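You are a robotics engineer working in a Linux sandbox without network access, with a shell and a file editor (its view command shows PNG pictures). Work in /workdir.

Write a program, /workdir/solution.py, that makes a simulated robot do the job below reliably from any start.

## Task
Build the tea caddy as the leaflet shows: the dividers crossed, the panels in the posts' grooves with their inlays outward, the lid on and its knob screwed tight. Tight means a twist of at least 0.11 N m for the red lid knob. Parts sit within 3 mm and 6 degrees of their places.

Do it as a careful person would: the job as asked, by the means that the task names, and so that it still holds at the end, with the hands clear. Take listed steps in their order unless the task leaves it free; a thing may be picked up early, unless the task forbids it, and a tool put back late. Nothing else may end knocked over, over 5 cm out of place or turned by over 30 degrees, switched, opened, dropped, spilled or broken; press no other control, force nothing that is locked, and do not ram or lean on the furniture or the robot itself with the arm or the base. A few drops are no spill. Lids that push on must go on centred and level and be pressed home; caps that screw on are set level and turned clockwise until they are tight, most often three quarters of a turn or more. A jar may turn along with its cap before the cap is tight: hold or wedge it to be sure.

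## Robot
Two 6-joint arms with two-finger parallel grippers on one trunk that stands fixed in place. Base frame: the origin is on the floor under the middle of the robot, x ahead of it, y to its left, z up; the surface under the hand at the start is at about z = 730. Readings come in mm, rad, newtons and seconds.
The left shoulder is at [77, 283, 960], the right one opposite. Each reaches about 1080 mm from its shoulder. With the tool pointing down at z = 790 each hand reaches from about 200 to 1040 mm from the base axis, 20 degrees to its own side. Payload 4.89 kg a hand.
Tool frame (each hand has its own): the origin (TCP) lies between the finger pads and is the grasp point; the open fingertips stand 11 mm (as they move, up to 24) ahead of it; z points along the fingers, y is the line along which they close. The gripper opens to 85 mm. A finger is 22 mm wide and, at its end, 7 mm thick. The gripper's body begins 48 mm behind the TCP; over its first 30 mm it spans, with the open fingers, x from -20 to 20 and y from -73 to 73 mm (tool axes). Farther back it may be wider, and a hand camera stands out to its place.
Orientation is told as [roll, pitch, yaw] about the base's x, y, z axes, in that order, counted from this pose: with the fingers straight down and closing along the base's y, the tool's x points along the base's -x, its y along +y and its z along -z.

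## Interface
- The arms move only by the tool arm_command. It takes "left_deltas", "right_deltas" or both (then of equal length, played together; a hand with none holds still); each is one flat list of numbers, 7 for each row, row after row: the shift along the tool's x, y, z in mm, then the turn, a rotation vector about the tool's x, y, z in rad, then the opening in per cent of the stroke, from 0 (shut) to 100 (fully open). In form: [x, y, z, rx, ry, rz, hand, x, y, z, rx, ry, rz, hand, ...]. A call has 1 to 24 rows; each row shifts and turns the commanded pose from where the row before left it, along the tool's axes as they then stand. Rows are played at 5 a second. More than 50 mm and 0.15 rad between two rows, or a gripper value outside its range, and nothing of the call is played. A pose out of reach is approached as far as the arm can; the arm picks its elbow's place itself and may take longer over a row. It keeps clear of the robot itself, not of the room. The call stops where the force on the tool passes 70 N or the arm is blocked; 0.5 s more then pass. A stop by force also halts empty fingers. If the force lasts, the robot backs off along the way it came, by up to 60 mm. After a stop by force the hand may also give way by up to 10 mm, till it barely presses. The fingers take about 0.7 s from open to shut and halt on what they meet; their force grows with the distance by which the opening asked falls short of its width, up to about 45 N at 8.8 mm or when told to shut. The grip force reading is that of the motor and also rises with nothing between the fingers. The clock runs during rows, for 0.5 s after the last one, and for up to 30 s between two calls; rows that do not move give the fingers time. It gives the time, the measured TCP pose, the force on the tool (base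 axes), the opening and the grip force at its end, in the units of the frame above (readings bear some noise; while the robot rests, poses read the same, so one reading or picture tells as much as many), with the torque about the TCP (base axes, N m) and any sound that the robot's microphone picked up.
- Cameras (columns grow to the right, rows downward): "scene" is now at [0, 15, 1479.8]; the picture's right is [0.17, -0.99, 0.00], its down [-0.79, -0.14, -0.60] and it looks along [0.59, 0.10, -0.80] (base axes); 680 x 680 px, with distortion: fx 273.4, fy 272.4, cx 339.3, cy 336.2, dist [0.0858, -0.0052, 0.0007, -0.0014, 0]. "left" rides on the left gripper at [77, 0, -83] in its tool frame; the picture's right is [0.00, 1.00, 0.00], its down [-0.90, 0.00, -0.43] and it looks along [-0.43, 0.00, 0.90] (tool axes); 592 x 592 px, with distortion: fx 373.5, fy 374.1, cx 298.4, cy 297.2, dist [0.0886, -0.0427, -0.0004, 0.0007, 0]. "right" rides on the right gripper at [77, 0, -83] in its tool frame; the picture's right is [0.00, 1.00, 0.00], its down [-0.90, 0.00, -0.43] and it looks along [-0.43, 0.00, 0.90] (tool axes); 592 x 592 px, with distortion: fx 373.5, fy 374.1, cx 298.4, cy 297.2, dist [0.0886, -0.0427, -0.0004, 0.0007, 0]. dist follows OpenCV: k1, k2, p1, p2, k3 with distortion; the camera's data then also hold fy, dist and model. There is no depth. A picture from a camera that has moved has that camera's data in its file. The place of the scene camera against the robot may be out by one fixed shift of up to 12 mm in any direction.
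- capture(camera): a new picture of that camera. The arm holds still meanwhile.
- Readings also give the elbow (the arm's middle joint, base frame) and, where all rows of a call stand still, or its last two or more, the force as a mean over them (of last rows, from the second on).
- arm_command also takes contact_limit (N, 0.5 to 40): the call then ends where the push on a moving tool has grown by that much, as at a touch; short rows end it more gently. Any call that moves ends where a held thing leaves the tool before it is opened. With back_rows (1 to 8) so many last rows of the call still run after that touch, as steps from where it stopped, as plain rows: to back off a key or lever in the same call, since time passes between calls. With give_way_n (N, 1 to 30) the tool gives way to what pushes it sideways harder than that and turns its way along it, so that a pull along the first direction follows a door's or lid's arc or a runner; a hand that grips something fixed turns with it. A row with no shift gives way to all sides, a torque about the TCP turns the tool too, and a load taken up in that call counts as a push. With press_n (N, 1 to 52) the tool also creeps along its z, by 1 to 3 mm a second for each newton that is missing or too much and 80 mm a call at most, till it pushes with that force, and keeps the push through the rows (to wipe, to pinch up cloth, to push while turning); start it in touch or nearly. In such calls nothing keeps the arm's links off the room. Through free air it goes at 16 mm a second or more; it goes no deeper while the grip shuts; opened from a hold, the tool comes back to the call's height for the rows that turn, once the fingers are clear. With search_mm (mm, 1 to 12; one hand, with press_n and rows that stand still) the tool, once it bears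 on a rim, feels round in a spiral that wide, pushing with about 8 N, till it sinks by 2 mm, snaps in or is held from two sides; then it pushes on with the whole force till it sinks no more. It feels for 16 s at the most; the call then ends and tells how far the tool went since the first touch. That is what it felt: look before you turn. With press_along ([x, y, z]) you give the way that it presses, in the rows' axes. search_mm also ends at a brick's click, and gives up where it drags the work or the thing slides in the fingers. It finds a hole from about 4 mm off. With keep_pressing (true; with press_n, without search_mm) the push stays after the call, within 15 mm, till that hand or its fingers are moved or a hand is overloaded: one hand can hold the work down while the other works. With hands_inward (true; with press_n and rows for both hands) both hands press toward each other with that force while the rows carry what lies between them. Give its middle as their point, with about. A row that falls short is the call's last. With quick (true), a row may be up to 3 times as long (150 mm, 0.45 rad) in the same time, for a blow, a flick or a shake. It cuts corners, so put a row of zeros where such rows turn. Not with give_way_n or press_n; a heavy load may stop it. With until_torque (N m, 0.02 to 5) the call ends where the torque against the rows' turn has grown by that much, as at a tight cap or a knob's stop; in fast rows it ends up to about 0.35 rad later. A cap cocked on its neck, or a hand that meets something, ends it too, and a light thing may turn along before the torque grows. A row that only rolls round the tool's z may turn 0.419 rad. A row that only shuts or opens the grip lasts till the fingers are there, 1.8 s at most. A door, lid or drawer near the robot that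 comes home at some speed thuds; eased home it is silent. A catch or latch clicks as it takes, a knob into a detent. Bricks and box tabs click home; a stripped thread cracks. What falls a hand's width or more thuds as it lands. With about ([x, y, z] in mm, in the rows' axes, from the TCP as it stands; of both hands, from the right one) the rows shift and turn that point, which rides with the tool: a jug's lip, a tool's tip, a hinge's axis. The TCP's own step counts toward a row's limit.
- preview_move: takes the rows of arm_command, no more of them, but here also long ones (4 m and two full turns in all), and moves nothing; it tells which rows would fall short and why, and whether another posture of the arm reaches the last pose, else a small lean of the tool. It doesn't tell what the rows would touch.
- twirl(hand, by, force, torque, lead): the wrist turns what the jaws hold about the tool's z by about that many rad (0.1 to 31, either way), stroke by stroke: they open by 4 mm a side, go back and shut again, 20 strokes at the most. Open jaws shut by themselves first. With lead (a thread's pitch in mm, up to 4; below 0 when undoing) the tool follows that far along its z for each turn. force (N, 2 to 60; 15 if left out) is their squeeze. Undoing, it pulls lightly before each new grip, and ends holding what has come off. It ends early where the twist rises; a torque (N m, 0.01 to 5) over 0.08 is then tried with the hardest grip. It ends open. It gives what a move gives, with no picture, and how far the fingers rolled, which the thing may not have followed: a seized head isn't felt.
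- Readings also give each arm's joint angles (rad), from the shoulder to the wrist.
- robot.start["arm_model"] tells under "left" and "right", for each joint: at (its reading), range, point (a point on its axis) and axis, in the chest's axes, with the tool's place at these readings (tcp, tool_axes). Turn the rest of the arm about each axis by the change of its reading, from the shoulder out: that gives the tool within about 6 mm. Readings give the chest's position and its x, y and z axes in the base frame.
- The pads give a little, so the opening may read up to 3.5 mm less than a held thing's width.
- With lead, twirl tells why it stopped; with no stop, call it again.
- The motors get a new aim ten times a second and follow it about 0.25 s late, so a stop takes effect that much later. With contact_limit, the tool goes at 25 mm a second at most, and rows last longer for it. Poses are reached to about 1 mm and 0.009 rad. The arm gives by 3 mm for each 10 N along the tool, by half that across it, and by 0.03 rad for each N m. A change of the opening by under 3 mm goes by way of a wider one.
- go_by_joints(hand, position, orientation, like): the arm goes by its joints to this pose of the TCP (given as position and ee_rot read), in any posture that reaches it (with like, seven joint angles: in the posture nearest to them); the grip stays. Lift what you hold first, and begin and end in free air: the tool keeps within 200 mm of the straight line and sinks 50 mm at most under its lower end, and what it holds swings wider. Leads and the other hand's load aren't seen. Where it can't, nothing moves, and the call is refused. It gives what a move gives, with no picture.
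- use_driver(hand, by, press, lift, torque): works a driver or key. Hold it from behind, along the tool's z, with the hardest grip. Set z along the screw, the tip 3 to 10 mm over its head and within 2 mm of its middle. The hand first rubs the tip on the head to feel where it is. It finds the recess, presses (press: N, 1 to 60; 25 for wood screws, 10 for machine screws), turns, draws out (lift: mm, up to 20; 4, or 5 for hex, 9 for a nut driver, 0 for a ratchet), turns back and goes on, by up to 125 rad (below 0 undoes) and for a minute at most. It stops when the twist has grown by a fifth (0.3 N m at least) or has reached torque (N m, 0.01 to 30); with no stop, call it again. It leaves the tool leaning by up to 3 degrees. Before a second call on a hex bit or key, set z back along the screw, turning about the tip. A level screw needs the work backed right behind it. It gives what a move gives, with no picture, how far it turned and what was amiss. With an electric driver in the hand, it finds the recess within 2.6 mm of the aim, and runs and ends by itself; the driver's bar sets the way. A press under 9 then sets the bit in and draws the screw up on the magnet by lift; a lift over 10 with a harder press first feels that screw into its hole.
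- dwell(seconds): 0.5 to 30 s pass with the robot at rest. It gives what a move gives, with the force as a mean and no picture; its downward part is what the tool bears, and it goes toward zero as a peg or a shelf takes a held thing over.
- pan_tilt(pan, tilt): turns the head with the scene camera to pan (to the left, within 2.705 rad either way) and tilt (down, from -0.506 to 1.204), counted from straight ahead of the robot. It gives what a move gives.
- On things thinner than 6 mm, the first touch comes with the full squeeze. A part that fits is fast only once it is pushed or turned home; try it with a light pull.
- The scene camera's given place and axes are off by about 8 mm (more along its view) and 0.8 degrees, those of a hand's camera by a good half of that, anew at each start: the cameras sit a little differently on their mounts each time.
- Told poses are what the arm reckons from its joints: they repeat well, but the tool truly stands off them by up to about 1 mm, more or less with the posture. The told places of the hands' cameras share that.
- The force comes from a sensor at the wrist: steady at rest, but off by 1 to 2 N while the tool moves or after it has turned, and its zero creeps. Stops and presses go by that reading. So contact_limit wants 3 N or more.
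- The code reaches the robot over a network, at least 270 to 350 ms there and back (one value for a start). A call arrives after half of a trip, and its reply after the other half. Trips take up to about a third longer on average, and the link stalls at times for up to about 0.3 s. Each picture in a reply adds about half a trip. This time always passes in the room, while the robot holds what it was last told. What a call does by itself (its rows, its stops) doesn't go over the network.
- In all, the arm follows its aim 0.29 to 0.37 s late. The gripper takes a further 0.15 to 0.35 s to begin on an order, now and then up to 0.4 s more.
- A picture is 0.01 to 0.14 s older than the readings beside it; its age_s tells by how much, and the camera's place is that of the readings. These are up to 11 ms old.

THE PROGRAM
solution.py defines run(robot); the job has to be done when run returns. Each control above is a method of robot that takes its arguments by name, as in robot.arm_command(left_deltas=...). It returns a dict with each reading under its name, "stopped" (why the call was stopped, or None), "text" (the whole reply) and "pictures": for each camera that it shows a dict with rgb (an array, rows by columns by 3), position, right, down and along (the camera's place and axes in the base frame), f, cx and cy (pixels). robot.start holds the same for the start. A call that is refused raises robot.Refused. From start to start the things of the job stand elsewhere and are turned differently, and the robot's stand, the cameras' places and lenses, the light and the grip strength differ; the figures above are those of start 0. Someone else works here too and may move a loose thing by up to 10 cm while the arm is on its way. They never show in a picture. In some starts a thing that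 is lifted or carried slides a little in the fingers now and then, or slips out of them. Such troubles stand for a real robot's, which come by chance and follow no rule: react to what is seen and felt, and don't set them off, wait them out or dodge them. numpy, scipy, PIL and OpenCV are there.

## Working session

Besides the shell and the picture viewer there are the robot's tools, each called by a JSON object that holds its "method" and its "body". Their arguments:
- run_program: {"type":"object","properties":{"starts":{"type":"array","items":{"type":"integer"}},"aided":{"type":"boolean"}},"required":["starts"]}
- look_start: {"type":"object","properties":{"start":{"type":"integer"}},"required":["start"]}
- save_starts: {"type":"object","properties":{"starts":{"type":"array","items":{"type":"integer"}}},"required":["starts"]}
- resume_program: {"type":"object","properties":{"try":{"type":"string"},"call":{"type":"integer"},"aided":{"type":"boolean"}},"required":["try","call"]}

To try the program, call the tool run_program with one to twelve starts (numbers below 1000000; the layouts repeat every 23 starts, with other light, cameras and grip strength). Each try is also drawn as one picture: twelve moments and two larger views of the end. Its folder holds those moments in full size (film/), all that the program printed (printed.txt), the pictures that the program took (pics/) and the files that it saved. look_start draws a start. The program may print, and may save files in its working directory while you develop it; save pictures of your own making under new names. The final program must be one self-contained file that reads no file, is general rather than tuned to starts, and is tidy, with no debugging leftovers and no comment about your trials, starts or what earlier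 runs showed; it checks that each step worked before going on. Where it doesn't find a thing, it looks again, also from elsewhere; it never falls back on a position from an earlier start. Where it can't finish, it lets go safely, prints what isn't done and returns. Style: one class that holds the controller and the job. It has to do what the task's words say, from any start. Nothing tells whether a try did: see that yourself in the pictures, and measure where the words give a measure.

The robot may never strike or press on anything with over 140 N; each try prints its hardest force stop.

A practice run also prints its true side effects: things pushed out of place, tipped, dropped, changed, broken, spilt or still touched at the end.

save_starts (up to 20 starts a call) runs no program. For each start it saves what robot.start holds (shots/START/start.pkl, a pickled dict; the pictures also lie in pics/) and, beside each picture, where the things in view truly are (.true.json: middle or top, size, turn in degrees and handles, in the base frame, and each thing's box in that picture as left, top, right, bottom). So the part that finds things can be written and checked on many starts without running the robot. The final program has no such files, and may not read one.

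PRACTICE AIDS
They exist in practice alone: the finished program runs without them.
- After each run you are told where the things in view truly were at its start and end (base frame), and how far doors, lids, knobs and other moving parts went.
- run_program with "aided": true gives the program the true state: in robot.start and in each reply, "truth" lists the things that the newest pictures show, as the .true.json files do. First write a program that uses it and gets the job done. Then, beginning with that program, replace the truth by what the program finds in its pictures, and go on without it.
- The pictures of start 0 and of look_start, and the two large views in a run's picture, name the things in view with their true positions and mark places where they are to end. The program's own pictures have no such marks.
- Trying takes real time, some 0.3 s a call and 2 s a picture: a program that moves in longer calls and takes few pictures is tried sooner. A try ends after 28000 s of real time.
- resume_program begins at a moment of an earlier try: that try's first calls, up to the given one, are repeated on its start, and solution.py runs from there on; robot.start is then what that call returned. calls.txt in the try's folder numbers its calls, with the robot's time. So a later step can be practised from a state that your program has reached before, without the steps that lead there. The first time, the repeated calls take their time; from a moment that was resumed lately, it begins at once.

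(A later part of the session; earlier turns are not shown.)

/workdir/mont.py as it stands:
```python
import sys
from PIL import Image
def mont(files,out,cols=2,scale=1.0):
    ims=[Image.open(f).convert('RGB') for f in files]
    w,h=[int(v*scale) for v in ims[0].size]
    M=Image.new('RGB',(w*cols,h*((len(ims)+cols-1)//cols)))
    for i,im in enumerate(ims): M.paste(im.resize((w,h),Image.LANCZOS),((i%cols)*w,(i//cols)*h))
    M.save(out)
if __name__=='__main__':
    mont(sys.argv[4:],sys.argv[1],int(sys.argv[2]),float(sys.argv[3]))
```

{"method": "run_program", "body": {"starts": [0,1,2,3,6,7,10,11,13,14,15,21], "aided": true}}

```text
start 0: the program ran to its end; ended at 50 s after 34 calls; force stops 0; side effects: none; picture: runs/011_start0/film.png
truly, at the start (base frame, mm): grooved corner post middle [768.0, 13.0, 763.0], turned 128.0 degrees; inlaid side panel middle [788.0, 407.0, 767.0], turned -135.0 degrees; slotted divider middle [887.0, 506.0, 759.0], turned -135.0 degrees; grooved corner post middle [691.0, 13.0, 772.0], turned 13.0 degrees; inlaid side panel middle [837.0, 358.0, 767.0], turned -135.0 degrees; slotted divider middle [936.0, 457.0, 759.0], turned -135.0 degrees; grooved corner post middle [561.0, 327.0, 763.0], turned 95.0 degrees; inlaid side panel middle [885.0, 310.0, 767.0], turned -135.0 degrees; slotted divider middle [984.0, 409.0, 759.0], turned -135.0 degrees; grooved corner post middle [971.0, 165.0, 763.0], turned -95.0 degrees; inlaid side panel middle [933.0, 262.0, 767.0], turned -135.0 degrees; slotted divider middle [1032.0, 361.0, 759.0], turned -135.0 degrees; veneered caddy lid middle [539.0, 78.0, 756.0], turned 2.0 degrees; red lid knob middle [553.0, 299.0, 745.0], turned 153.0 degrees; caddy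 base middle [704.0, 230.0, 749.0], turned -135.0 degrees; caddy parts board middle [732.0, 202.0, 740.0], turned -135.0 degrees
truly, at the end (base frame, mm): grooved corner post middle [768.0, 13.0, 763.0], turned 128.0 degrees; inlaid side panel middle [788.0, 407.0, 767.0], turned -135.0 degrees; slotted divider middle [887.0, 506.0, 759.0], turned -135.0 degrees; grooved corner post middle [691.0, 13.0, 772.0], turned 13.0 degrees; inlaid side panel middle [837.0, 358.0, 767.0], turned -135.0 degrees; slotted divider middle [936.0, 457.0, 759.0], turned -135.0 degrees; grooved corner post middle [561.0, 327.0, 763.0], turned 95.0 degrees; inlaid side panel middle [885.0, 310.0, 767.0], turned -135.0 degrees; slotted divider middle [984.0, 409.0, 759.0], turned -135.0 degrees; grooved corner post middle [971.0, 165.0, 763.0], turned -95.0 degrees; inlaid side panel middle [933.0, 262.0, 767.0], turned -135.0 degrees; slotted divider middle [1032.0, 361.0, 759.0], turned -135.0 degrees; veneered caddy lid middle [539.0, 78.0, 756.0], turned 2.0 degrees; red lid knob middle [553.0, 299.0, 745.0], turned 153.0 degrees; rough oak board middle [643.0, -615.0, 791.0], turned 45.0 degrees

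start 1: the program ran to its end; ended at 49 s after 34 calls; force stops 0; side effects: none; picture: runs/011_start1/film.png
truly, at the start (base frame, mm): grooved corner post middle [628.0, -35.0, 772.0], turned -1.0 degrees; inlaid side panel middle [824.0, 371.0, 767.0], turned -135.0 degrees; slotted divider middle [923.0, 470.0, 759.0], turned -135.0 degrees; grooved corner post middle [719.0, 356.0, 763.0], turned -164.0 degrees; inlaid side panel middle [872.0, 323.0, 767.0], turned -135.0 degrees; slotted divider middle [971.0, 422.0, 759.0], turned -135.0 degrees; grooved corner post middle [556.0, 229.0, 763.0], turned -72.0 degrees; inlaid side panel middle [920.0, 275.0, 767.0], turned -135.0 degrees; slotted divider middle [1019.0, 374.0, 759.0], turned -135.0 degrees; grooved corner post middle [713.0, -85.0, 750.0], turned -118.0 degrees; inlaid side panel middle [968.0, 227.0, 767.0], turned -135.0 degrees; slotted divider middle [1067.0, 326.0, 759.0], turned -135.0 degrees; veneered caddy lid middle [532.0, 80.0, 756.0], turned -141.0 degrees; red lid knob middle [408.0, -161.0, 745.0], turned 99.0 degrees; caddy leaflet middle [973.0, -123.0, 863.0], turned -124.0 degrees; caddy base middle [739.0, 194.0, 749.0], turned -135.0 degrees
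truly, at the end (base frame, mm): grooved corner post middle [628.0, -35.0, 772.0], turned -1.0 degrees; inlaid side panel middle [824.0, 371.0, 767.0], turned -135.0 degrees; slotted divider middle [923.0, 470.0, 759.0], turned -135.0 degrees; inlaid side panel middle [872.0, 323.0, 767.0], turned -135.0 degrees; slotted divider middle [971.0, 422.0, 759.0], turned -135.0 degrees; grooved corner post middle [556.0, 229.0, 763.0], turned -72.0 degrees; inlaid side panel middle [920.0, 275.0, 767.0], turned -135.0 degrees; slotted divider middle [1019.0, 374.0, 759.0], turned -135.0 degrees; grooved corner post middle [713.0, -85.0, 750.0], turned -118.0 degrees; inlaid side panel middle [968.0, 227.0, 767.0], turned -135.0 degrees; veneered caddy lid middle [532.0, 80.0, 756.0], turned -141.0 degrees; red lid knob middle [408.0, -161.0, 745.0], turned 99.0 degrees; rough oak board middle [679.0, -651.0, 791.0], turned 45.0 degrees

start 2: the program ran to its end; ended at 213 s after 58 calls; force stops 0; side effects: none; picture: runs/011_start2/film.png
truly, at the start (base frame, mm): grooved corner post middle [752.0, -146.0, 741.0], turned -11.0 degrees; inlaid side panel middle [824.0, 371.0, 767.0], turned -135.0 degrees; slotted divider middle [923.0, 470.0, 759.0], turned -135.0 degrees; grooved corner post middle [747.0, 389.0, 763.0], turned 173.0 degrees; inlaid side panel middle [872.0, 323.0, 767.0], turned -135.0 degrees; slotted divider middle [971.0, 422.0, 759.0], turned -135.0 degrees; grooved corner post middle [482.0, 161.0, 741.0], turned 34.0 degrees; inlaid side panel middle [920.0, 275.0, 767.0], turned -135.0 degrees; slotted divider middle [1019.0, 374.0, 759.0], turned -135.0 degrees; grooved corner post middle [811.0, -64.0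, 763.0], turned -152.0 degrees; inlaid side panel middle [968.0, 227.0, 767.0], turned -135.0 degrees; slotted divider middle [1067.0, 326.0, 759.0], turned -135.0 degrees; veneered caddy lid middle [651.0, 23.0, 756.0], turned 50.0 degrees; red lid knob middle [465.0, -81.0, 754.0], turned -62.0 degrees; caddy base middle [739.0, 194.0, 749.0], turned -135.0 degrees; caddy parts board middle [767.0, 166.0, 740.0], turned -135.0 degrees
truly, at the end (base frame, mm): grooved corner post middle [752.0, -146.0, 741.0], turned -11.0 degrees; inlaid side panel middle [872.0, 323.0, 767.0], turned -135.0 degrees; grooved corner post middle [482.0, 161.0, 741.0], turned 34.0 degrees; inlaid side panel middle [920.0, 275.0, 767.0], turned -135.0 degrees; slotted divider middle [1019.0, 374.0, 759.0], turned -135.0 degrees; grooved corner post middle [811.0, -64.0, 763.0], turned -152.0 degrees; inlaid side panel middle [968.0, 227.0, 767.0], turned -135.0 degrees; veneered caddy lid middle [648.0, 25.0, 756.0], turned 12.0 degrees; red lid knob middle [648.0, 25.0, 782.0], turned -101.0 degrees; caddy base middle [739.0, 194.0, 749.0], turned -135.0 degrees; caddy parts board middle [767.0, 166.0, 740.0], turned -135.0 degrees; rough oak board middle [679.0, -651.0, 791.0], turned 45.0 degrees; caddy leaflet middle [1099.0, 27.0, 863.0], turned -125.0 degrees

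start 3: the program ran to its end; ended at 50 s after 34 calls; force stops 0; side effects: none; picture: runs/011_start3/film.png
truly, at the start (base frame, mm): grooved corner post middle [588.0, 153.0, 772.0], turned -138.0 degrees; inlaid side panel middle [788.0, 407.0, 767.0], turned -135.0 degrees; slotted divider middle [887.0, 506.0, 759.0], turned -135.0 degrees; grooved corner post middle [661.0, 385.0, 763.0], turned -76.0 degrees; inlaid side panel middle [837.0, 359.0, 767.0], turned -135.0 degrees; slotted divider middle [936.0, 457.0, 759.0], turned -135.0 degrees; grooved corner post middle [876.0, 138.0, 772.0], turned -65.0 degrees; inlaid side panel middle [885.0, 310.0, 767.0], turned -135.0 degrees; slotted divider middle [984.0, 409.0, 759.0], turned -135.0 degrees; grooved corner post middle [993.0, 235.0, 763.0], turned -13.0 degrees; inlaid side panel middle [933.0, 262.0, 767.0], turned -135.0 degrees; slotted divider middle [1032.0, 361.0, 759.0], turned -135.0 degrees; veneered caddy lid middle [651.0, -2.0, 756.0], turned 132.0 degrees; red lid knob middle [352.0, -110.0, 745.0], turned -44.0 degrees; caddy base middle [704.0, 230.0, 749.0], turned -135.0 degrees; caddy parts board middle [732.0, 202.0, 740.0], turned -135.0 degrees
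truly, at the end (base frame, mm): grooved corner post middle [588.0, 153.0, 772.0], turned -138.0 degrees; inlaid side panel middle [788.0, 407.0, 767.0], turned -135.0 degrees; slotted divider middle [887.0, 506.0, 759.0], turned -135.0 degrees; grooved corner post middle [661.0, 385.0, 763.0], turned -76.0 degrees; inlaid side panel middle [837.0, 359.0, 767.0], turned -135.0 degrees; slotted divider middle [936.0, 457.0, 759.0], turned -135.0 degrees; grooved corner post middle [876.0, 138.0, 772.0], turned -65.0 degrees; inlaid side panel middle [885.0, 310.0, 767.0], turned -135.0 degrees; slotted divider middle [984.0, 409.0, 759.0], turned -135.0 degrees; grooved corner post middle [993.0, 235.0, 763.0], turned -13.0 degrees; inlaid side panel middle [933.0, 262.0, 767.0], turned -135.0 degrees; slotted divider middle [1032.0, 361.0, 759.0], turned -135.0 degrees; veneered caddy lid middle [651.0, -2.0, 756.0], turned 132.0 degrees; red lid knob middle [352.0, -110.0, 745.0], turned -44.0 degrees; rough oak board middle [643.0, -615.0, 791.0], turned 45.0 degrees

start 6: the program ran to its end; ended at 211 s after 58 calls; force stops 0; side effects: none; picture: runs/011_start6/film.png
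truly, at the start (base frame, mm): grooved corner post middle [823.0, 387.0, 772.0], turned 131.0 degrees; inlaid side panel middle [788.0, 407.0, 767.0], turned -135.0 degrees; slotted divider middle [887.0, 506.0, 759.0], turned -135.0 degrees; grooved corner post middle [564.0, 173.0, 772.0], turned 32.0 degrees; inlaid side panel middle [837.0, 358.0, 767.0], turned -135.0 degrees; slotted divider middle [936.0, 457.0, 759.0], turned -135.0 degrees; grooved corner post middle [867.0, 65.0, 763.0], turned 156.0 degrees; inlaid side panel middle [885.0, 310.0, 767.0], turned -135.0 degrees; slotted divider middle [984.0, 409.0, 759.0], turned -135.0 degrees; grooved corner post middle [790.0, 162.0, 772.0], turned 34.0 degrees; inlaid side panel middle [933.0, 262.0, 767.0], turned -135.0 degrees; slotted divider middle [1032.0, 361.0, 759.0], turned -135.0 degrees; veneered caddy lid middle [641.0, -2.0, 756.0], turned 151.0 degrees; red lid knob middle [424.0, -50.0, 754.0], turned 140.0 degrees; caddy base middle [704.0, 230.0, 749.0], turned -135.0 degrees; caddy parts board middle [732.0, 202.0, 740.0], turned -135.0 degrees
truly, at the end (base frame, mm): grooved corner post middle [564.0, 172.0, 772.0], turned 32.0 degrees; inlaid side panel middle [885.0, 310.0, 767.0], turned -135.0 degrees; grooved corner post middle [790.0, 162.0, 772.0], turned 34.0 degrees; inlaid side panel middle [933.0, 262.0, 767.0], turned -135.0 degrees; veneered caddy lid middle [639.0, 1.0, 756.0], turned 89.0 degrees; red lid knob middle [639.0, 1.0, 782.0], turned 77.0 degrees; caddy parts board middle [732.0, 201.0, 740.0], turned -135.0 degrees; caddy base middle [704.0, 230.0, 749.0], turned -135.0 degrees; caddy leaflet middle [1021.0, 12.0, 863.0], turned -140.0 degrees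; rough oak board middle [643.0, -615.0, 791.0], turned 45.0 degrees

start 7: the program ran to its end; ended at 229 s after 57 calls; force stops 0; side effects: none; picture: runs/011_start7/film.png
truly, at the start (base frame, mm): grooved corner post middle [930.0, -575.0, 763.0], turned 127.0 degrees; inlaid side panel middle [895.0, -270.0, 767.0], turned -180.0 degrees; slotted divider middle [1035.0, -270.0, 759.0], turned -180.0 degrees; grooved corner post middle [799.0, -207.0, 763.0], turned -49.0 degrees; inlaid side panel middle [895.0, -338.0, 767.0], turned -180.0 degrees; slotted divider middle [1035.0, -338.0, 759.0], turned -180.0 degrees; grooved corner post middle [556.0, -462.0, 772.0], turned -84.0 degrees; inlaid side panel middle [895.0, -406.0, 767.0], turned -180.0 degrees; slotted divider middle [1035.0, -406.0, 759.0], turned -180.0 degrees; grooved corner post middle [645.0, -202.0, 763.0], turned 163.0 degrees; inlaid side panel middle [895.0, -474.0, 767.0], turned -180.0 degrees; slotted divider middle [1035.0, -474.0, 759.0], turned -180.0 degrees; veneered caddy lid middle [329.0, -302.0, 756.0], turned 110.0 degrees; red lid knob middle [435.0, -464.0, 754.0], turned -6.0 degrees; caddy leaflet middle [662.0, -722.0, 863.0], turned 180.0 degrees; caddy base middle [710.0, -335.0, 749.0], turned -180.0 degrees
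truly, at the end (base frame, mm): grooved corner post middle [930.0, -575.0, 763.0], turned 127.0 degrees; inlaid side panel middle [895.0, -270.0, 767.0], turned -180.0 degrees; slotted divider middle [1035.0, -270.0, 759.0], turned -180.0 degrees; grooved corner post middle [799.0, -207.0, 763.0], turned -49.0 degrees; inlaid side panel middle [895.0, -338.0, 767.0], turned -180.0 degrees; slotted divider middle [1035.0, -338.0, 759.0], turned -180.0 degrees; inlaid side panel middle [895.0, -406.0, 767.0], turned -180.0 degrees; slotted divider middle [1035.0, -406.0, 759.0], turned -180.0 degrees; grooved corner post middle [645.0, -202.0, 763.0], turned 163.0 degrees; inlaid side panel middle [895.0, -474.0, 767.0], turned -180.0 degrees; slotted divider middle [1035.0, -474.0, 759.0], turned -180.0 degrees; veneered caddy lid middle [331.0, -300.0, 756.0], turned -159.0 degrees; red lid knob middle [331.0, -300.0, 782.0], turned 100.0 degrees; caddy base middle [710.0, -335.0, 749.0], turned -180.0 degrees; caddy parts board middle [710.0, -375.0, 740.0], turned -180.0 degrees

start 10: the program ran to its end; ended at 247 s after 58 calls; force stops 0; side effects: none; picture: runs/011_start10/film.png
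truly, at the start (base frame, mm): grooved corner post middle [544.0, 227.0, 741.0], turned -119.0 degrees; inlaid side panel middle [824.0, 371.0, 767.0], turned -135.0 degrees; slotted divider middle [923.0, 470.0, 759.0], turned -135.0 degrees; grooved corner post middle [786.0, -24.0, 772.0], turned -6.0 degrees; inlaid side panel middle [872.0, 323.0, 767.0], turned -135.0 degrees; slotted divider middle [971.0, 422.0, 759.0], turned -135.0 degrees; grooved corner post middle [867.0, 273.0, 772.0], turned -132.0 degrees; inlaid side panel middle [920.0, 275.0, 767.0], turned -135.0 degrees; slotted divider middle [1019.0, 374.0, 759.0], turned -135.0 degrees; grooved corner post middle [896.0, 59.0, 763.0], turned -156.0 degrees; inlaid side panel middle [968.0, 227.0, 767.0], turned -135.0 degrees; slotted divider middle [1067.0, 326.0, 759.0], turned -135.0 degrees; veneered caddy lid middle [631.0, 2.0, 756.0], turned 59.0 degrees; red lid knob middle [494.0, -72.0, 754.0], turned -94.0 degrees; caddy base middle [739.0, 194.0, 749.0], turned -135.0 degrees; caddy parts board middle [767.0, 166.0, 740.0], turned -135.0 degrees
truly, at the end (base frame, mm): grooved corner post middle [544.0, 227.0, 741.0], turned -119.0 degrees; grooved corner post middle [786.0, -24.0, 772.0], turned -6.0 degrees; inlaid side panel middle [872.0, 323.0, 767.0], turned -135.0 degrees; grooved corner post middle [867.0, 273.0, 772.0], turned -132.0 degrees; inlaid side panel middle [920.0, 275.0, 767.0], turned -135.0 degrees; inlaid side panel middle [968.0, 227.0, 767.0], turned -135.0 degrees; veneered caddy lid middle [630.0, -1.0, 756.0], turned 146.0 degrees; red lid knob middle [630.0, -1.0, 782.0], turned 7.0 degrees; caddy base middle [739.0, 194.0, 749.0], turned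 -135.0 degrees; caddy parts board middle [767.0, 166.0, 740.0], turned -135.0 degrees; caddy leaflet middle [1040.0, -41.0, 863.0], turned -123.0 degrees; rough oak board middle [679.0, -651.0, 791.0], turned 45.0 degrees

start 11: the program ran to its end; ended at 227 s after 57 calls; force stops 0; side effects: none; picture: runs/011_start11/film.png
truly, at the start (base frame, mm): grooved corner post middle [497.0, -493.0, 772.0], turned -11.0 degrees; inlaid side panel middle [895.0, -270.0, 767.0], turned -180.0 degrees; slotted divider middle [1035.0, -270.0, 759.0], turned -180.0 degrees; grooved corner post middle [518.0, -390.0, 772.0], turned 94.0 degrees; inlaid side panel middle [895.0, -338.0, 767.0], turned -180.0 degrees; slotted divider middle [1035.0, -338.0, 759.0], turned -180.0 degrees; grooved corner post middle [571.0, -562.0, 763.0], turned -104.0 degrees; inlaid side panel middle [895.0, -406.0, 767.0], turned -180.0 degrees; slotted divider middle [1035.0, -406.0, 759.0], turned -180.0 degrees; grooved corner post middle [856.0, -370.0, 772.0], turned -84.0 degrees; inlaid side panel middle [895.0, -474.0, 767.0], turned -180.0 degrees; slotted divider middle [1035.0, -474.0, 759.0], turned -180.0 degrees; veneered caddy lid middle [488.0, -266.0, 756.0], turned 91.0 degrees; red lid knob middle [459.0, -422.0, 754.0], turned 81.0 degrees; caddy leaflet middle [603.0, -721.0, 863.0], turned -172.0 degrees; caddy base middle [710.0, -335.0, 749.0], turned -180.0 degrees
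truly, at the end (base frame, mm): grooved corner post middle [497.0, -493.0, 772.0], turned -11.0 degrees; inlaid side panel middle [895.0, -270.0, 767.0], turned -180.0 degrees; slotted divider middle [1035.0, -270.0, 759.0], turned -180.0 degrees; grooved corner post middle [518.0, -390.0, 772.0], turned 94.0 degrees; inlaid side panel middle [895.0, -338.0, 767.0], turned -180.0 degrees; slotted divider middle [1035.0, -338.0, 759.0], turned -180.0 degrees; grooved corner post middle [571.0, -562.0, 763.0], turned -104.0 degrees; inlaid side panel middle [895.0, -406.0, 767.0], turned -180.0 degrees; slotted divider middle [1035.0, -406.0, 759.0], turned -180.0 degrees; grooved corner post middle [856.0, -370.0, 772.0], turned -84.0 degrees; inlaid side panel middle [895.0, -474.0, 767.0], turned -180.0 degrees; veneered caddy lid middle [487.0, -264.0, 756.0], turned 176.0 degrees; red lid knob middle [487.0, -264.0, 782.0], turned 178.0 degrees; caddy base middle [710.0, -335.0, 749.0], turned -180.0 degrees; caddy parts board middle [710.0, -375.0, 740.0], turned -180.0 degrees

start 13: the program ran to its end; ended at 234 s after 58 calls; force stops 0; side effects: none; picture: runs/011_start13/film.png
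truly, at the start (base frame, mm): grooved corner post middle [798.0, 484.0, 741.0], turned -116.0 degrees; inlaid side panel middle [824.0, 371.0, 767.0], turned -135.0 degrees; slotted divider middle [923.0, 470.0, 759.0], turned -135.0 degrees; grooved corner post middle [575.0, 203.0, 763.0], turned 37.0 degrees; inlaid side panel middle [872.0, 323.0, 767.0], turned -135.0 degrees; slotted divider middle [971.0, 422.0, 759.0], turned -135.0 degrees; grooved corner post middle [927.0, 48.0, 741.0], turned 73.0 degrees; inlaid side panel middle [920.0, 275.0, 767.0], turned -135.0 degrees; slotted divider middle [1019.0, 374.0, 759.0], turned -135.0 degrees; grooved corner post middle [847.0, -34.0, 763.0], turned -62.0 degrees; inlaid side panel middle [968.0, 227.0, 767.0], turned -135.0 degrees; slotted divider middle [1067.0, 326.0, 759.0], turned -135.0 degrees; veneered caddy lid middle [621.0, -66.0, 756.0], turned 135.0 degrees; red lid knob middle [555.0, 36.0, 754.0], turned 107.0 degrees; caddy base middle [739.0, 194.0, 749.0], turned -135.0 degrees; caddy parts board middle [767.0, 166.0, 740.0], turned -135.0 degrees
truly, at the end (base frame, mm): grooved corner post middle [575.0, 203.0, 763.0], turned 37.0 degrees; grooved corner post middle [927.0, 48.0, 741.0], turned 73.0 degrees; inlaid side panel middle [920.0, 275.0, 767.0], turned -135.0 degrees; grooved corner post middle [847.0, -34.0, 763.0], turned -62.0 degrees; inlaid side panel middle [968.0, 227.0, 767.0], turned -135.0 degrees; veneered caddy lid middle [623.0, -68.0, 756.0], turned 86.0 degrees; red lid knob middle [623.0, -68.0, 782.0], turned 69.0 degrees; caddy parts board middle [767.0, 166.0, 740.0], turned -135.0 degrees; caddy base middle [739.0, 194.0, 749.0], turned -135.0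 degrees; caddy leaflet middle [1025.0, -78.0, 863.0], turned -131.0 degrees; rough oak board middle [679.0, -651.0, 791.0], turned 45.0 degrees

start 14: the program ran to its end; ended at 103 s after 54 calls; force stops 0; side effects: none; picture: runs/011_start14/film.png
truly, at the start (base frame, mm): grooved corner post middle [837.0, -207.0, 763.0], turned -29.0 degrees; inlaid side panel middle [945.0, -270.0, 767.0], turned -180.0 degrees; slotted divider middle [1085.0, -270.0, 759.0], turned -180.0 degrees; grooved corner post middle [614.0, -250.0, 772.0], turned -114.0 degrees; inlaid side panel middle [945.0, -338.0, 767.0], turned -180.0 degrees; slotted divider middle [1085.0, -338.0, 759.0], turned -180.0 degrees; grooved corner post middle [636.0, -411.0, 772.0], turned -165.0 degrees; inlaid side panel middle [945.0, -406.0, 767.0], turned -180.0 degrees; slotted divider middle [1085.0, -406.0, 759.0], turned -180.0 degrees; grooved corner post middle [462.0, -267.0, 772.0], turned -154.0 degrees; inlaid side panel middle [945.0, -474.0, 767.0], turned -180.0 degrees; slotted divider middle [1085.0, -474.0, 759.0], turned -180.0 degrees; veneered caddy lid middle [522.0, -474.0, 756.0], turned 10.0 degrees; red lid knob middle [578.0, -199.0, 745.0], turned 88.0 degrees; caddy leaflet middle [706.0, -715.0, 863.0], turned -175.0 degrees; caddy base middle [760.0, -335.0, 749.0], turned -180.0 degrees
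truly, at the end (base frame, mm): grooved corner post middle [837.0, -207.0, 763.0], turned -29.0 degrees; inlaid side panel middle [945.0, -270.0, 767.0], turned -180.0 degrees; slotted divider middle [1085.0, -270.0, 759.0], turned -180.0 degrees; grooved corner post middle [627.0, -194.0, 743.0], turned 93.0 degrees; inlaid side panel middle [945.0, -338.0, 767.0], turned -180.0 degrees; slotted divider middle [1085.0, -338.0, 759.0], turned -180.0 degrees; grooved corner post middle [636.0, -411.0, 772.0], turned -165.0 degrees; inlaid side panel middle [945.0, -406.0, 767.0], turned -180.0 degrees; slotted divider middle [1085.0, -406.0, 759.0], turned -180.0 degrees; grooved corner post middle [462.0, -267.0, 772.0], turned -154.0 degrees; inlaid side panel middle [945.0, -474.0, 767.0], turned -180.0 degrees; slotted divider middle [1085.0, -474.0, 759.0], turned -180.0 degrees; veneered caddy lid middle [523.0, -472.0, 756.0], turned 10.0 degrees; red lid knob middle [579.0, -200.0, 745.0], turned 87.0 degrees; caddy parts board middle [760.0, -375.0, 740.0], turned -180.0 degrees; caddy base middle [760.0, -335.0, 749.0], turned -180.0 degrees

start 15: the program ran to its end; ended at 243 s after 58 calls; force stops 0; side effects: none; picture: runs/011_start15/film.png
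truly, at the start (base frame, mm): grooved corner post middle [1026.0, 217.0, 763.0], turned -6.0 degrees; inlaid side panel middle [788.0, 407.0, 767.0], turned -135.0 degrees; slotted divider middle [887.0, 506.0, 759.0], turned -135.0 degrees; grooved corner post middle [628.0, 25.0, 772.0], turned -89.0 degrees; inlaid side panel middle [837.0, 358.0, 767.0], turned -135.0 degrees; slotted divider middle [936.0, 457.0, 759.0], turned -135.0 degrees; grooved corner post middle [539.0, 113.0, 772.0], turned -105.0 degrees; inlaid side panel middle [885.0, 310.0, 767.0], turned -135.0 degrees; slotted divider middle [984.0, 409.0, 759.0], turned -135.0 degrees; grooved corner post middle [610.0, -40.0, 772.0], turned -138.0 degrees; inlaid side panel middle [933.0, 262.0, 767.0], turned -135.0 degrees; slotted divider middle [1032.0, 361.0, 759.0], turned -135.0 degrees; veneered caddy lid middle [451.0, -69.0, 756.0], turned -85.0 degrees; red lid knob middle [452.0, 164.0, 745.0], turned -156.0 degrees; caddy base middle [704.0, 230.0, 749.0], turned -135.0 degrees; caddy parts board middle [732.0, 202.0, 740.0], turned -135.0 degrees
truly, at the end (base frame, mm): grooved corner post middle [1026.0, 217.0, 763.0], turned -6.0 degrees; inlaid side panel middle [788.0, 407.0, 767.0], turned -135.0 degrees; grooved corner post middle [539.0, 113.0, 772.0], turned -105.0 degrees; grooved corner post middle [610.0, -40.0, 772.0], turned -138.0 degrees; veneered caddy lid middle [452.0, -69.0, 756.0], turned -129.0 degrees; red lid knob middle [452.0, -69.0, 782.0], turned 166.0 degrees; rough oak board middle [643.0, -615.0, 791.0], turned 45.0 degrees; caddy base middle [704.0, 230.0, 749.0], turned -135.0 degrees; caddy parts board middle [732.0, 202.0, 740.0],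 turned -135.0 degrees; caddy leaflet middle [907.0, -93.0, 863.0], turned -119.0 degrees

start 21: the program ran to its end; ended at 245 s after 58 calls; force stops 0; side effects: none; picture: runs/011_start21/film.png
truly, at the start (base frame, mm): grooved corner post middle [1080.0, 262.0, 741.0], turned 58.0 degrees; inlaid side panel middle [788.0, 407.0, 767.0], turned -135.0 degrees; slotted divider middle [887.0, 506.0, 759.0], turned -135.0 degrees; grooved corner post middle [553.0, 312.0, 741.0], turned -122.0 degrees; inlaid side panel middle [837.0, 358.0, 767.0], turned -135.0 degrees; slotted divider middle [936.0, 457.0, 759.0], turned -135.0 degrees; grooved corner post middle [622.0, 378.0, 763.0], turned 48.0 degrees; inlaid side panel middle [885.0, 310.0, 767.0], turned -135.0 degrees; slotted divider middle [984.0, 409.0, 759.0], turned -135.0 degrees; grooved corner post middle [526.0, -78.0, 772.0], turned -112.0 degrees; inlaid side panel middle [933.0, 262.0, 767.0], turned -135.0 degrees; slotted divider middle [1032.0, 361.0, 759.0], turned -135.0 degrees; veneered caddy lid middle [576.0, 83.0, 756.0], turned 113.0 degrees; red lid knob middle [410.0, 132.0, 745.0], turned -87.0 degrees; caddy base middle [704.0, 230.0, 749.0], turned -135.0 degrees; caddy leaflet middle [909.0, -78.0, 863.0], turned -150.0 degrees
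truly, at the end (base frame, mm): inlaid side panel middle [788.0, 407.0, 767.0], turned -135.0 degrees; slotted divider middle [887.0, 506.0, 759.0], turned -135.0 degrees; grooved corner post middle [553.0, 312.0, 741.0], turned -122.0 degrees; inlaid side panel middle [837.0, 358.0, 767.0], turned -135.0 degrees; grooved corner post middle [622.0, 378.0, 763.0], turned 48.0 degrees; grooved corner post middle [526.0, -78.0, 772.0], turned -112.0 degrees; veneered caddy lid middle [574.0, 86.0, 756.0], turned 68.0 degrees; red lid knob middle [574.0, 86.0, 782.0], turned -131.0 degrees; caddy base middle [704.0, 230.0, 749.0], turned -135.0 degrees; caddy parts board middle [732.0, 202.0, 740.0], turned -135.0 degrees; caddy leaflet middle [909.0, -78.0, 863.0], turned -150.0 degrees; rough oak board middle [643.0, -615.0, 791.0], turned 45.0 degrees
```

```bash
cd /workdir; for d in runs/011*; do echo $d; grep -v -e ^cal -e ^sur $d/log.txt | cut -c1-330; done | head -120; grep -h -e ^cal -e ^sur runs/011*/log.txt | grep -v None | head
```

```text
runs/011_start0
runs/011_start1
runs/011_start10
    [([631.0, 2.0, 756.0], 59.0, 0), ([494.0, -72.0, 754.0], -94.0, 0)]
grip 60.9 [494.2, -72.5, 772.5] [0.0, 0.002, -0.843] F [-0.1, 0.2, 0.4] T [-0.02, -0.02, 0.01] gap 30.1 None ["left joints allow a turn about the tool's z of: [2.793, -3.142]"]
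    [([631.0, 2.0, 756.0], 59.0, 0), ([630.0, 2.0, 862.0], -94.0, 0)]
    [([631.0, 2.0, 756.0], 59.0, 0), ([630.0, 2.0, 792.0], -94.0, 0)]
down (stud top 807.5) 71.2 [631.4, 1.4, 804.8] [-0.002, 0.0, -0.85] F [0.9, -0.2, 0.9] T [-0.05, 0.13, 0.01] gap 30.1 stopped in row 9 (left hand): the force on the tool changed by as much as was asked; the commanded pose now lies on the row's line, as far along as the tool got ["left joints allow a turn about the tool's z of: [
    [([631.0, 1.0, 756.0], 59.0, 0), ([631.0, 1.0, 786.0], -93.0, 0)]
mode 0
search 89.6 [632.2, -0.3, 804.3] [0.005, -0.003, -0.862] F [2.6, 2.0, 6.6] T [0.05, 0.07, 0.01] gap 30.1 None ["left joints allow a turn about the tool's z of: [2.618, -3.316]", 'the left tool went since the first touch: [0.9, -1.6, -0.5]']
twirl 142.8 [631.1, -0.4, 802.5] [0.007, 0.007, -0.269] F [-0.5, 0.0, 0.4] T [-0.01, -0.11, -0.01] gap 45.0 None ['fingers rolled: 12.008', 'strokes: 6']
    [([631.0, 0.0, 756.0], 55.0, 0), ([631.0, 0.0, 784.0], -60.0, 0)]
twirl 188.5 [630.7, -0.4, 801.4] [0.01, -0.003, -2.84] F [1.8, 0.5, -0.8] T [-0.03, 0.33, 0.02] gap 45.0 None ['fingers rolled: 12.008', 'strokes: 5']
    [([631.0, -1.0, 756.0], 51.0, 0), ([631.0, -1.0, 782.0], -27.0, 0)]
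twirl 242.5 [630.1, -2.4, 801.2] [-0.002, -0.007, -2.269] F [1.4, 0.7, 0.3] T [-0.05, 0.25, 0.03] gap 45.0 None ['fingers rolled: 12.008', 'strokes: 5']
    [([630.0, -1.0, 756.0], 146.0, 0), ([630.0, -1.0, 782.0], 7.0, 0)]
    [([630.0, -1.0, 756.0], 146.0, 0), ([630.0, -1.0, 782.0], 7.0, 0)]
runs/011_start11
    [([488.0, -266.0, 756.0], 91.0, 0), ([459.0, -422.0, 754.0], 81.0, 0)]
grip 63.9 [458.6, -422.7, 773.4] [0.0, -0.002, 0.0] F [0.0, 0.3, 0.5] T [-0.03, 0.01, 0.01] gap 29.7 None ["right joints allow a turn about the tool's z of: [3.316, -2.618]"]
    [([488.0, -266.0, 756.0], 91.0, 0), ([489.0, -266.0, 860.0], 80.0, 1)]
    [([488.0, -266.0, 756.0], 91.0, 0), ([488.0, -266.0, 791.0], 80.0, 0)]
down (stud top 807.5) 74.1 [487.9, -265.9, 805.6] [0.002, 0.0, -0.009] F [0.1, -0.3, 0.3] T [0.06, -0.01, 0.01] gap 29.7 stopped in row 8 (right hand): the force on the tool changed by as much as was asked; the commanded pose now lies on the row's line, as far along as the tool got ["right joints allow a turn about the tool's z 
    [([488.0, -266.0, 756.0], 91.0, 0), ([488.0, -266.0, 786.0], 80.0, 0)]
mode 2
twirl 118.5 [488.3, -264.8, 804.3] [0.0, 0.002, -2.581] F [9.4, 0.8, -8.1] T [-0.21, 1.34, 0.03] gap 44.4 None ['fingers rolled: 12.008', 'strokes: 5']
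    [([489.0, -264.0, 756.0], 74.0, 0), ([489.0, -264.0, 784.0], 112.0, 0)]
twirl 170.9 [489.6, -265.3, 804.0] [-0.009, -0.009, -2.007] F [8.6, 1.0, -7.2] T [-0.22, 1.22, 0.02] gap 44.4 None ['fingers rolled: 12.008', 'strokes: 5']
    [([490.0, -265.0, 756.0], 41.0, 0), ([490.0, -265.0, 783.0], 146.0, 0)]
twirl 222.6 [487.9, -264.0, 804.3] [-0.023, 0.004, -1.435] F [6.5, 0.9, -5.8] T [-0.18, 0.93, 0.02] gap 44.4 None ['fingers rolled: 12.008', 'strokes: 5']
    [([487.0, -264.0, 756.0], 176.0, 0), ([487.0, -264.0, 782.0], 178.0, 0)]
    [([487.0, -264.0, 756.0], 176.0, 0), ([487.0, -264.0, 782.0], 178.0, 0)]
runs/011_start13
    [([621.0, -66.0, 756.0], 135.0, 0), ([555.0, 36.0, 754.0], 107.0, 0)]
grip 59.3 [554.9, 36.9, 772.8] [0.0, -0.002, -0.658] F [-0.3, 0.0, -0.2] T [0.01, -0.05, 0.0] gap 29.3 None ["left joints allow a turn about the tool's z of: [2.793, -3.142]"]
    [([621.0, -66.0, 756.0], 135.0, 0), ([622.0, -67.0, 861.0], 108.0, 0)]
    [([621.0, -66.0, 756.0], 135.0, 0), ([622.0, -67.0, 792.0], 108.0, 0)]
down (stud top 807.5) 69.0 [621.1, -66.0, 804.6] [-0.003, 0.002, -0.658] F [-0.6, 0.2, 0.4] T [-0.02, -0.06, -0.02] gap 29.3 stopped in row 9 (left hand): the force on the tool changed by as much as was asked; the commanded pose now lies on the row's line, as far along as the tool got ["left joints allow a turn about the tool's 
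    [([622.0, -66.0, 756.0], 135.0, 0), ([622.0, -66.0, 786.0], 108.0, 0)]
mode 1
turn 72.2 [621.7, -66.6, 804.2] [-0.004, 0.002, -3.058] F [1.5, 1.0, 4.3] T [0.06, 0.06, 0.06] gap 29.3 None ["left joints allow a turn about the tool's z of: [0.524, -5.585]"]
twirl 125.0 [622.0, -66.9, 802.4] [-0.002, 0.005, -2.496] F [-0.4, 0.6, -1.5] T [-0.02, -0.04, 0.04] gap 44.0 None ['fingers rolled: 12.008', 'strokes: 5']
    [([622.0, -67.0, 756.0], 126.0, 0), ([622.0, -67.0, 784.0], 2.0, 0)]
twirl 177.3 [623.2, -67.5, 801.6] [0.021, 0.002, -1.918] F [-0.2, 0.0, -1.3] T [0.05, -0.04, 0.02] gap 44.0 None ['fingers rolled: 12.008', 'strokes: 5']
    [([626.0, -70.0, 756.0], 50.0, 0), ([626.0, -70.0, 782.0], 36.0, 0)]
twirl 230.1 [622.3, -69.1, 803.4] [0.017, -0.026, -1.345] F [-0.2, 0.1, -1.0] T [0.02, -0.03, 0.02] gap 44.0 None ['fingers rolled: 12.008', 'strokes: 5']
    [([623.0, -68.0, 756.0], 86.0, 0), ([623.0, -68.0, 782.0], 69.0, 0)]
    [([623.0, -68.0, 756.0], 86.0, 0), ([623.0, -68.0, 782.0], 69.0, 0)]
runs/011_start14
    [([522.0, -474.0, 756.0], 10.0, 0), ([578.0, -199.0, 745.0], 88.0, 0)]
grip 65.9 [578.9, -198.7, 783.9] [-0.002, 0.002, 0.403] F [-2.0, 1.7, 7.1] T [-0.01, 0.08, -0.03] gap 0.0 None ["right joints allow a turn about the tool's z of: [3.142, -2.793]"]
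    [([522.0, -474.0, 756.0], 10.0, 0), ([579.0, -200.0, 745.0], 87.0, 0)]
    [([522.0, -474.0, 756.0], 10.0, 0), ([579.0, -200.0, 745.0], 87.0, 0)]
down (stud top 807.5) 77.8 [522.0, -474.0, 797.9] [0.002, 0.005, 0.403] F [0.2, 0.2, 0.3] T [-0.02, 0.02, 0.01] gap 0.0 stopped in row 14 (right hand): the force on the tool changed by as much as was asked; the commanded pose now lies on the row's line, as far along as the tool got ["right joints allow a turn about the tool's z 
    [([522.0, -474.0, 756.0], 10.0, 0), ([579.0, -200.0, 745.0], 87.0, 0)]
mode 0
search 96.0 [521.1, -471.4, 798.1] [-0.005, 0.005, 0.403] F [-1.2, -3.7, 7.7] T [-0.03, 0.02, 0.0] gap 0.0 None ["right joints allow a turn about the tool's z of: [3.84, -2.094]", 'the right tool went since the first touch: [-1.2, 2.6, 0.0]']
twirl 98.5 [521.1, -471.5, 798.2] [0.002, 0.005, 0.403] F [-0.3, -0.2, -0.1] T [0.05, -0.06, 0.02] gap 0.0 the jaws are shut, and hold nothing ['fingers rolled: 0.0', 'strokes: 0']
    [([523.0, -471.0, 756.0], 10.0, 0), ([579.0, -200.0, 745.0], 87.0, 0)]
    [([523.0, -472.0, 756.0], 10.0, 0), ([579.0, -200.0, 745.0], 87.0, 0)]
runs/011_start15
    [([451.0, -69.0, 756.0], -85.0, 0), ([452.0, 164.0, 745.0], -156.0, 0)]
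grip 63.0 [451.6, 164.2, 763.6] [0.003, 0.0, -0.572] F [0.2, 0.5, 0.2] T [-0.07, 0.02, 0.01] gap 29.2 None ["left joints allow a turn about the tool's z of: [2.618, -3.316]"]
    [([451.0, -69.0, 756.0], -85.0, 0), ([450.0, -69.0, 861.0], -157.0, 0)]
    [([451.0, -69.0, 756.0], -85.0, 0), ([451.0, -69.0, 796.0], -157.0, 0)]
down (stud top 807.5) 75.8 [451.1, -68.9, 801.2] [0.0, -0.003, -0.581] F [-0.2, 0.2, 0.0] T [0.0, -0.02, 0.0] gap 29.2 stopped in row 13 (left hand): the force on the tool changed by as much as was asked; the commanded pose now lies on the row's line, as far along as the tool got ["left joints allow a turn about the tool's z of:
    [([451.0, -69.0, 756.0], -84.0, 0), ([451.0, -69.0, 786.0], -157.0, 0)]
mode 1
turn 79.2 [451.6, -69.1, 800.8] [0.0, -0.002, -2.983] F [-0.6, 1.8, 5.9] T [-0.12, 0.11, -0.02] gap 29.2 None ["left joints allow a turn about the tool's z of: [0.698, -5.236]"]
twirl 131.7 [450.5, -70.1, 799.5] [-0.016, 0.004, -2.417] F [0.3, 1.3, 0.7] T [-0.2, 0.11, -0.05] gap 44.4 None ['fingers rolled: 12.008', 'strokes: 5']
    [([451.0, -70.0, 756.0], -89.0, 0), ([451.0, -70.0, 784.0], 98.0, 0)]
twirl 184.4 [451.5, -69.3, 799.9] [-0.014, 0.016, -1.857] F [0.0, 0.8, 0.4] T [-0.15, 0.04, -0.03] gap 44.4 None ['fingers rolled: 12.008', 'strokes: 5']
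    [([452.0, -69.0, 756.0], -172.0, 0), ([452.0, -69.0, 782.0], 131.0, 0)]
twirl 238.4 [451.7, -68.1, 799.0] [-0.007, 0.026, -1.293] F [-0.1, -0.1, 0.1] T [0.0, 0.02, -0.04] gap 44.4 None ['fingers rolled: 12.008', 'strokes: 5']
    [([452.0, -69.0, 756.0], -129.0, 0), ([452.0, -69.0, 782.0], 166.0, 0)]
    [([452.0, -69.0, 756.0], -129.0, 0), ([452.0, -69.0, 782.0], 166.0, 0)]
runs/011_start2
    [([651.0, 23.0, 756.0], 50.0, 0), ([465.0, -81.0, 754.0], -62.0, 0)]
grip 62.2 [464.9, -80.8, 773.1] [-0.005, -0.002, -0.888] F [0.0, -0.3, 0.0] T [0.05, -0.01, 0.0] gap 29.3 None ["left joints allow a turn about the tool's z of: [2.793, -3.142]"]
    [([651.0, 23.0, 756.0], 50.0, 0), ([650.0, 22.0, 861.0], -62.0, 0)]
    [([651.0, 23.0, 756.0], 50.0, 0), ([651.0, 22.0, 792.0], -62.0, 0)]
down (stud top 807.5) 73.0 [650.7, 22.6, 805.1] [-0.005, 0.003, -0.897] F [0.4, 0.0, 0.7] T [-0.03, 0.03, 0.0] gap 29.3 stopped in row 9 (left hand): the force on the tool changed by as much as was asked; the commanded pose now lies on the row's line, as far along as the tool got ["left joints allow a turn about the tool's z of:
    [([651.0, 22.0, 756.0], 50.0, 0), ([651.0, 22.0, 786.0], -62.0, 0)]
mode 1
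turn 76.4 [651.0, 22.3, 804.7] [-0.007, -0.002, 2.984] F [-2.5, 2.0, 5.7] T [-0.22, -0.17, 0.0] gap 29.3 None ["left joints allow a turn about the tool's z of: [0.175, -5.934]"]
twirl 129.7 [650.9, 22.2, 804.6] [-0.002, 0.012, -2.728] F [-1.4, 2.3, 1.1] T [-0.34, -0.17, -0.03] gap 44.4 None ['fingers rolled: 12.008', 'strokes: 5']
    [([651.0, 22.0, 756.0], 50.0, 0), ([651.0, 22.0, 784.0], -167.0, 0)]
twirl 192.6 [651.5, 23.5, 804.4] [0.017, -0.007, -0.137] F [2.6, -1.0, -1.0] T [0.15, 0.34, 0.02] gap 44.4 the twist at the wrist rose to the torque asked for ['fingers rolled: 10.751', 'strokes: 6']
    [([649.0, 24.0, 756.0], 52.0, 0), ([649.0, 24.0, 782.0], -61.0, 0)]
twirl 208.2 [650.9, 23.1, 804.4] [0.016, 0.01, -0.86] F [0.8, 0.1, -0.1] T [-0.01, 0.13, -0.01] gap 44.4 the twist at the wrist rose to the torque asked for ['fingers rolled: 0.524', 'strokes: 2']
    [([648.0, 25.0, 756.0], 12.0, 0), ([648.0, 25.0, 782.0], -101.0, 0)]
    [([648.0, 25.0, 756.0], 12.0, 0), ([648.0, 25.0, 782.0], -101.0, 0)]
runs/011_start21
    [([576.0, 83.0, 756.0], 113.0, 0), ([410.0, 132.0, 745.0], -87.0, 0)]
grip 68.1 [409.6, 131.6, 764.4] [0.004, 0.003, -0.687] F [0.1, -0.1, -0.1] T [0.01, 0.02, 0.0] gap 29.9 None ["left joints allow a turn about the tool's z of: [2.618, -3.316]"]
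    [([576.0, 83.0, 756.0], 113.0, 0), ([576.0, 82.0, 860.0], -87.0, 0)]
    [([576.0, 83.0, 756.0], 113.0, 0), ([577.0, 83.0, 791.0], -87.0, 0)]
down (stud top 807.5) 78.3 [575.9, 83.1, 805.4] [0.0, -0.001, -0.688] F [0.4, -0.1, 0.8] T [0.04, -0.01, 0.02] gap 29.9 stopped in row 9 (left hand): the force on the tool changed by as much as was asked; the commanded pose now lies on the row's line, as far along as the tool got ["left joints allow a turn about the tool's z of:
    [([576.0, 83.0, 757.0], 113.0, 0), ([576.0, 83.0, 786.0], -87.0, 0)]
mode 1
turn 81.6 [576.6, 82.6, 805.0] [0.002, -0.004, -3.087] F [-2.0, 0.7, 4.3] T [-0.07, -0.1, 0.04] gap 29.9 None ["left joints allow a turn about the tool's z of: [0.175, -5.76]"]
twirl 133.3 [575.4, 82.9, 805.2] [0.009, -0.014, -2.52] F [-1.2, 0.4, -0.1] T [-0.11, -0.17, 0.01] gap 44.9 None ['fingers rolled: 12.008', 'strokes: 5']
    [([576.0, 83.0, 756.0], 100.0, 0), ([576.0, 83.0, 784.0], 168.0, 0)]
twirl 184.5 [575.0, 83.3, 806.3] [-0.015, -0.01, -1.955] F [-0.9, 0.1, -0.2] T [-0.07, -0.14, 0.02] gap 44.9 None ['fingers rolled: 12.008', 'strokes: 5']
    [([575.0, 84.0, 756.0], 21.0, 0), ([575.0, 84.0, 782.0], -161.0, 0)]
twirl 240.4 [573.8, 86.0, 807.9] [-0.016, -0.005, -1.452] F [-0.3, 0.3, -0.1] T [-0.07, -0.06, 0.0] gap 44.9 None ['fingers rolled: 12.008', 'strokes: 6']
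    [([574.0, 86.0, 756.0], 68.0, 0), ([574.0, 86.0, 782.0], -131.0, 0)]
    [([574.0, 86.0, 756.0], 68.0, 0), ([574.0, 86.0, 782.0], -131.0, 0)]
runs/011_start3
runs/011_start6
    [([641.0, -2.0, 756.0], 151.0, 0), ([424.0, -50.0, 754.0], 140.0, 0)]
grip 57.4 [423.5, -50.0, 772.6] [-0.003, -0.005, -0.913] F [-0.1, 0.5, -0.2] T [-0.04, -0.02, 0.0] gap 29.2 None ["left joints allow a turn about the tool's z of: [2.793, -3.142]"]
    [([641.0, -2.0, 756.0], 151.0, 0), ([641.0, -1.0, 861.0], 140.0, 0)]
    [([641.0, -2.0, 756.0], 151.0, 0), ([641.0, -1.0, 792.0], 139.0, 0)]
down (stud top 807.5) 67.4 [641.5, -1.4, 804.9] [-0.002, 0.007, -0.914] F [0.3, 0.3, 0.1] T [0.02, -0.02, 0.0] gap 29.2 stopped in row 10 (left hand): the force on the tool changed by as much as was asked; the commanded pose now lies on the row's line, as far along as the tool got ["left joints allow a turn about the tool's z of
    [([641.0, -1.0, 757.0], 151.0, 0), ([641.0, -1.0, 786.0], 139.0, 0)]
mode 0
search 85.5 [642.4, -2.7, 804.6] [0.0, 0.002, -0.928] F [2.6, 2.3, 7.9] T [0.05, 0.11, 0.02] gap 29.2 None ["left joints allow a turn about the tool's z of: [2.443, -3.491]", 'the left tool went since the first touch: [0.9, -1.2, -0.3]']
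twirl 137.3 [640.7, -4.4, 803.3] [0.007, 0.019, -0.339] F [-1.0, -0.5, 0.6] T [0.09, -0.13, 0.02] gap 44.5 None ['fingers rolled: 12.008', 'strokes: 6']
sur9 [27.1 -4.   0.1] d 234 stopped in row 4 (right hand): the arm was blocked (forearm on the robot's body); the commanded pose is now the measured one
```

```bash
cd /workdir; grep -h -A1 -e ^twirl runs/011_start6/log.txt runs/011_start7/log.txt | cut -c1-220; grep -e ^sur9 -e ^sur0 runs/011_start{7,11,14}/log.txt | cut -c1-120; R=runs/011_start10; python3 mont.py m1.png 4 0.75 $R/pics/001_left.png $(ls $R/pics/*_left.png | sed -n 3,17p)
```

```text
twirl 137.3 [640.7, -4.4, 803.3] [0.007, 0.019, -0.339] F [-1.0, -0.5, 0.6] T [0.09, -0.13, 0.02] gap 44.5 None ['fingers rolled: 12.008', 'strokes: 6']
    [([642.0, -4.0, 756.0], 139.0, 0), ([642.0, -4.0, 784.0], 172.0, 0)]
twirl 180.9 [640.7, -2.9, 805.4] [-0.016, -0.003, -2.911] F [1.3, 0.1, -1.4] T [0.01, 0.23, 0.0] gap 44.5 None ['fingers rolled: 12.008', 'strokes: 5']
    [([641.0, -2.0, 756.0], 128.0, 0), ([641.0, -2.0, 782.0], -155.0, 0)]
twirl 207.3 [640.1, -0.7, 805.1] [-0.005, 0.016, -1.231] F [0.3, 0.0, -0.8] T [0.01, 0.06, -0.01] gap 44.5 the twist at the wrist rose to the torque asked for ['fingers rolled: 2.007', 'strokes: 3']
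    [([639.0, 1.0, 756.0], 89.0, 0), ([639.0, 1.0, 782.0], 77.0, 0)]
--
twirl 119.5 [329.5, -301.9, 803.4] [0.002, -0.009, -2.695] F [1.3, 1.1, -1.4] T [-0.29, 0.09, -0.04] gap 44.9 None ['hardest press of base, trunk or arm so far: 77 N', 'stops so far: 1', 'fingers rolled: 12.008', 'stroke
    [([330.0, -301.0, 756.0], 95.0, 0), ([330.0, -301.0, 784.0], 26.0, 0)]
twirl 171.9 [329.8, -300.7, 802.9] [-0.021, -0.007, -2.131] F [0.9, 0.6, -1.1] T [-0.2, 0.05, -0.05] gap 44.5 None ['hardest press of base, trunk or arm so far: 77 N', 'stops so far: 1', 'fingers rolled: 12.008', 'stroke
    [([336.0, -304.0, 756.0], 39.0, 0), ([336.0, -304.0, 783.0], 63.0, 0)]
twirl 224.1 [330.6, -300.7, 805.8] [-0.012, 0.007, -1.566] F [1.0, 0.7, -0.8] T [-0.18, 0.06, -0.04] gap 44.5 None ['hardest press of base, trunk or arm so far: 77 N', 'stops so far: 1', 'fingers rolled: 12.008', 'stroke
    [([331.0, -300.0, 756.0], -159.0, 0), ([331.0, -300.0, 782.0], 100.0, 0)]
runs/011_start7/log.txt:sur0 [32.   2.7 -2.9] d 236 None
runs/011_start7/log.txt:sur9 [27.1 -4.   0.1] d 234 stopped in row 4 (right hand): the arm was blocked (forearm on the r
runs/011_start11/log.txt:sur0 [32.3  1.9 -1.6] d 236 None
runs/011_start11/log.txt:sur9 [23.9 -2.4  0.3] d 234 None
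runs/011_start14/log.txt:sur0 [1.3 0.1 2.9] d 244 None
runs/011_start14/log.txt:sur9 [-0.  -0.6  0.7] d 240 NoneTraceback (most recent call last):
  File "/workdir/mont.py", line 10, in <module>
    mont(sys.argv[4:],sys.argv[1],int(sys.argv[2]),float(sys.argv[3]))
    ~~~~^^^^^^^^^^^^^^^^^^^^^^^^^^^^^^^^^^^^^^^^^^^^^^^^^^^^^^^^^^^^^^
  File "/workdir/mont.py", line 4, in mont
    ims=[Image.open(f).convert('RGB') for f in files]
         ~~~~~~~~~~^^^
    fp = builtins.open(filename, "rb")
FileNotFoundError: [Errno 2] No such file or directory: 'runs/011_start10/pics/001_left.png'
```

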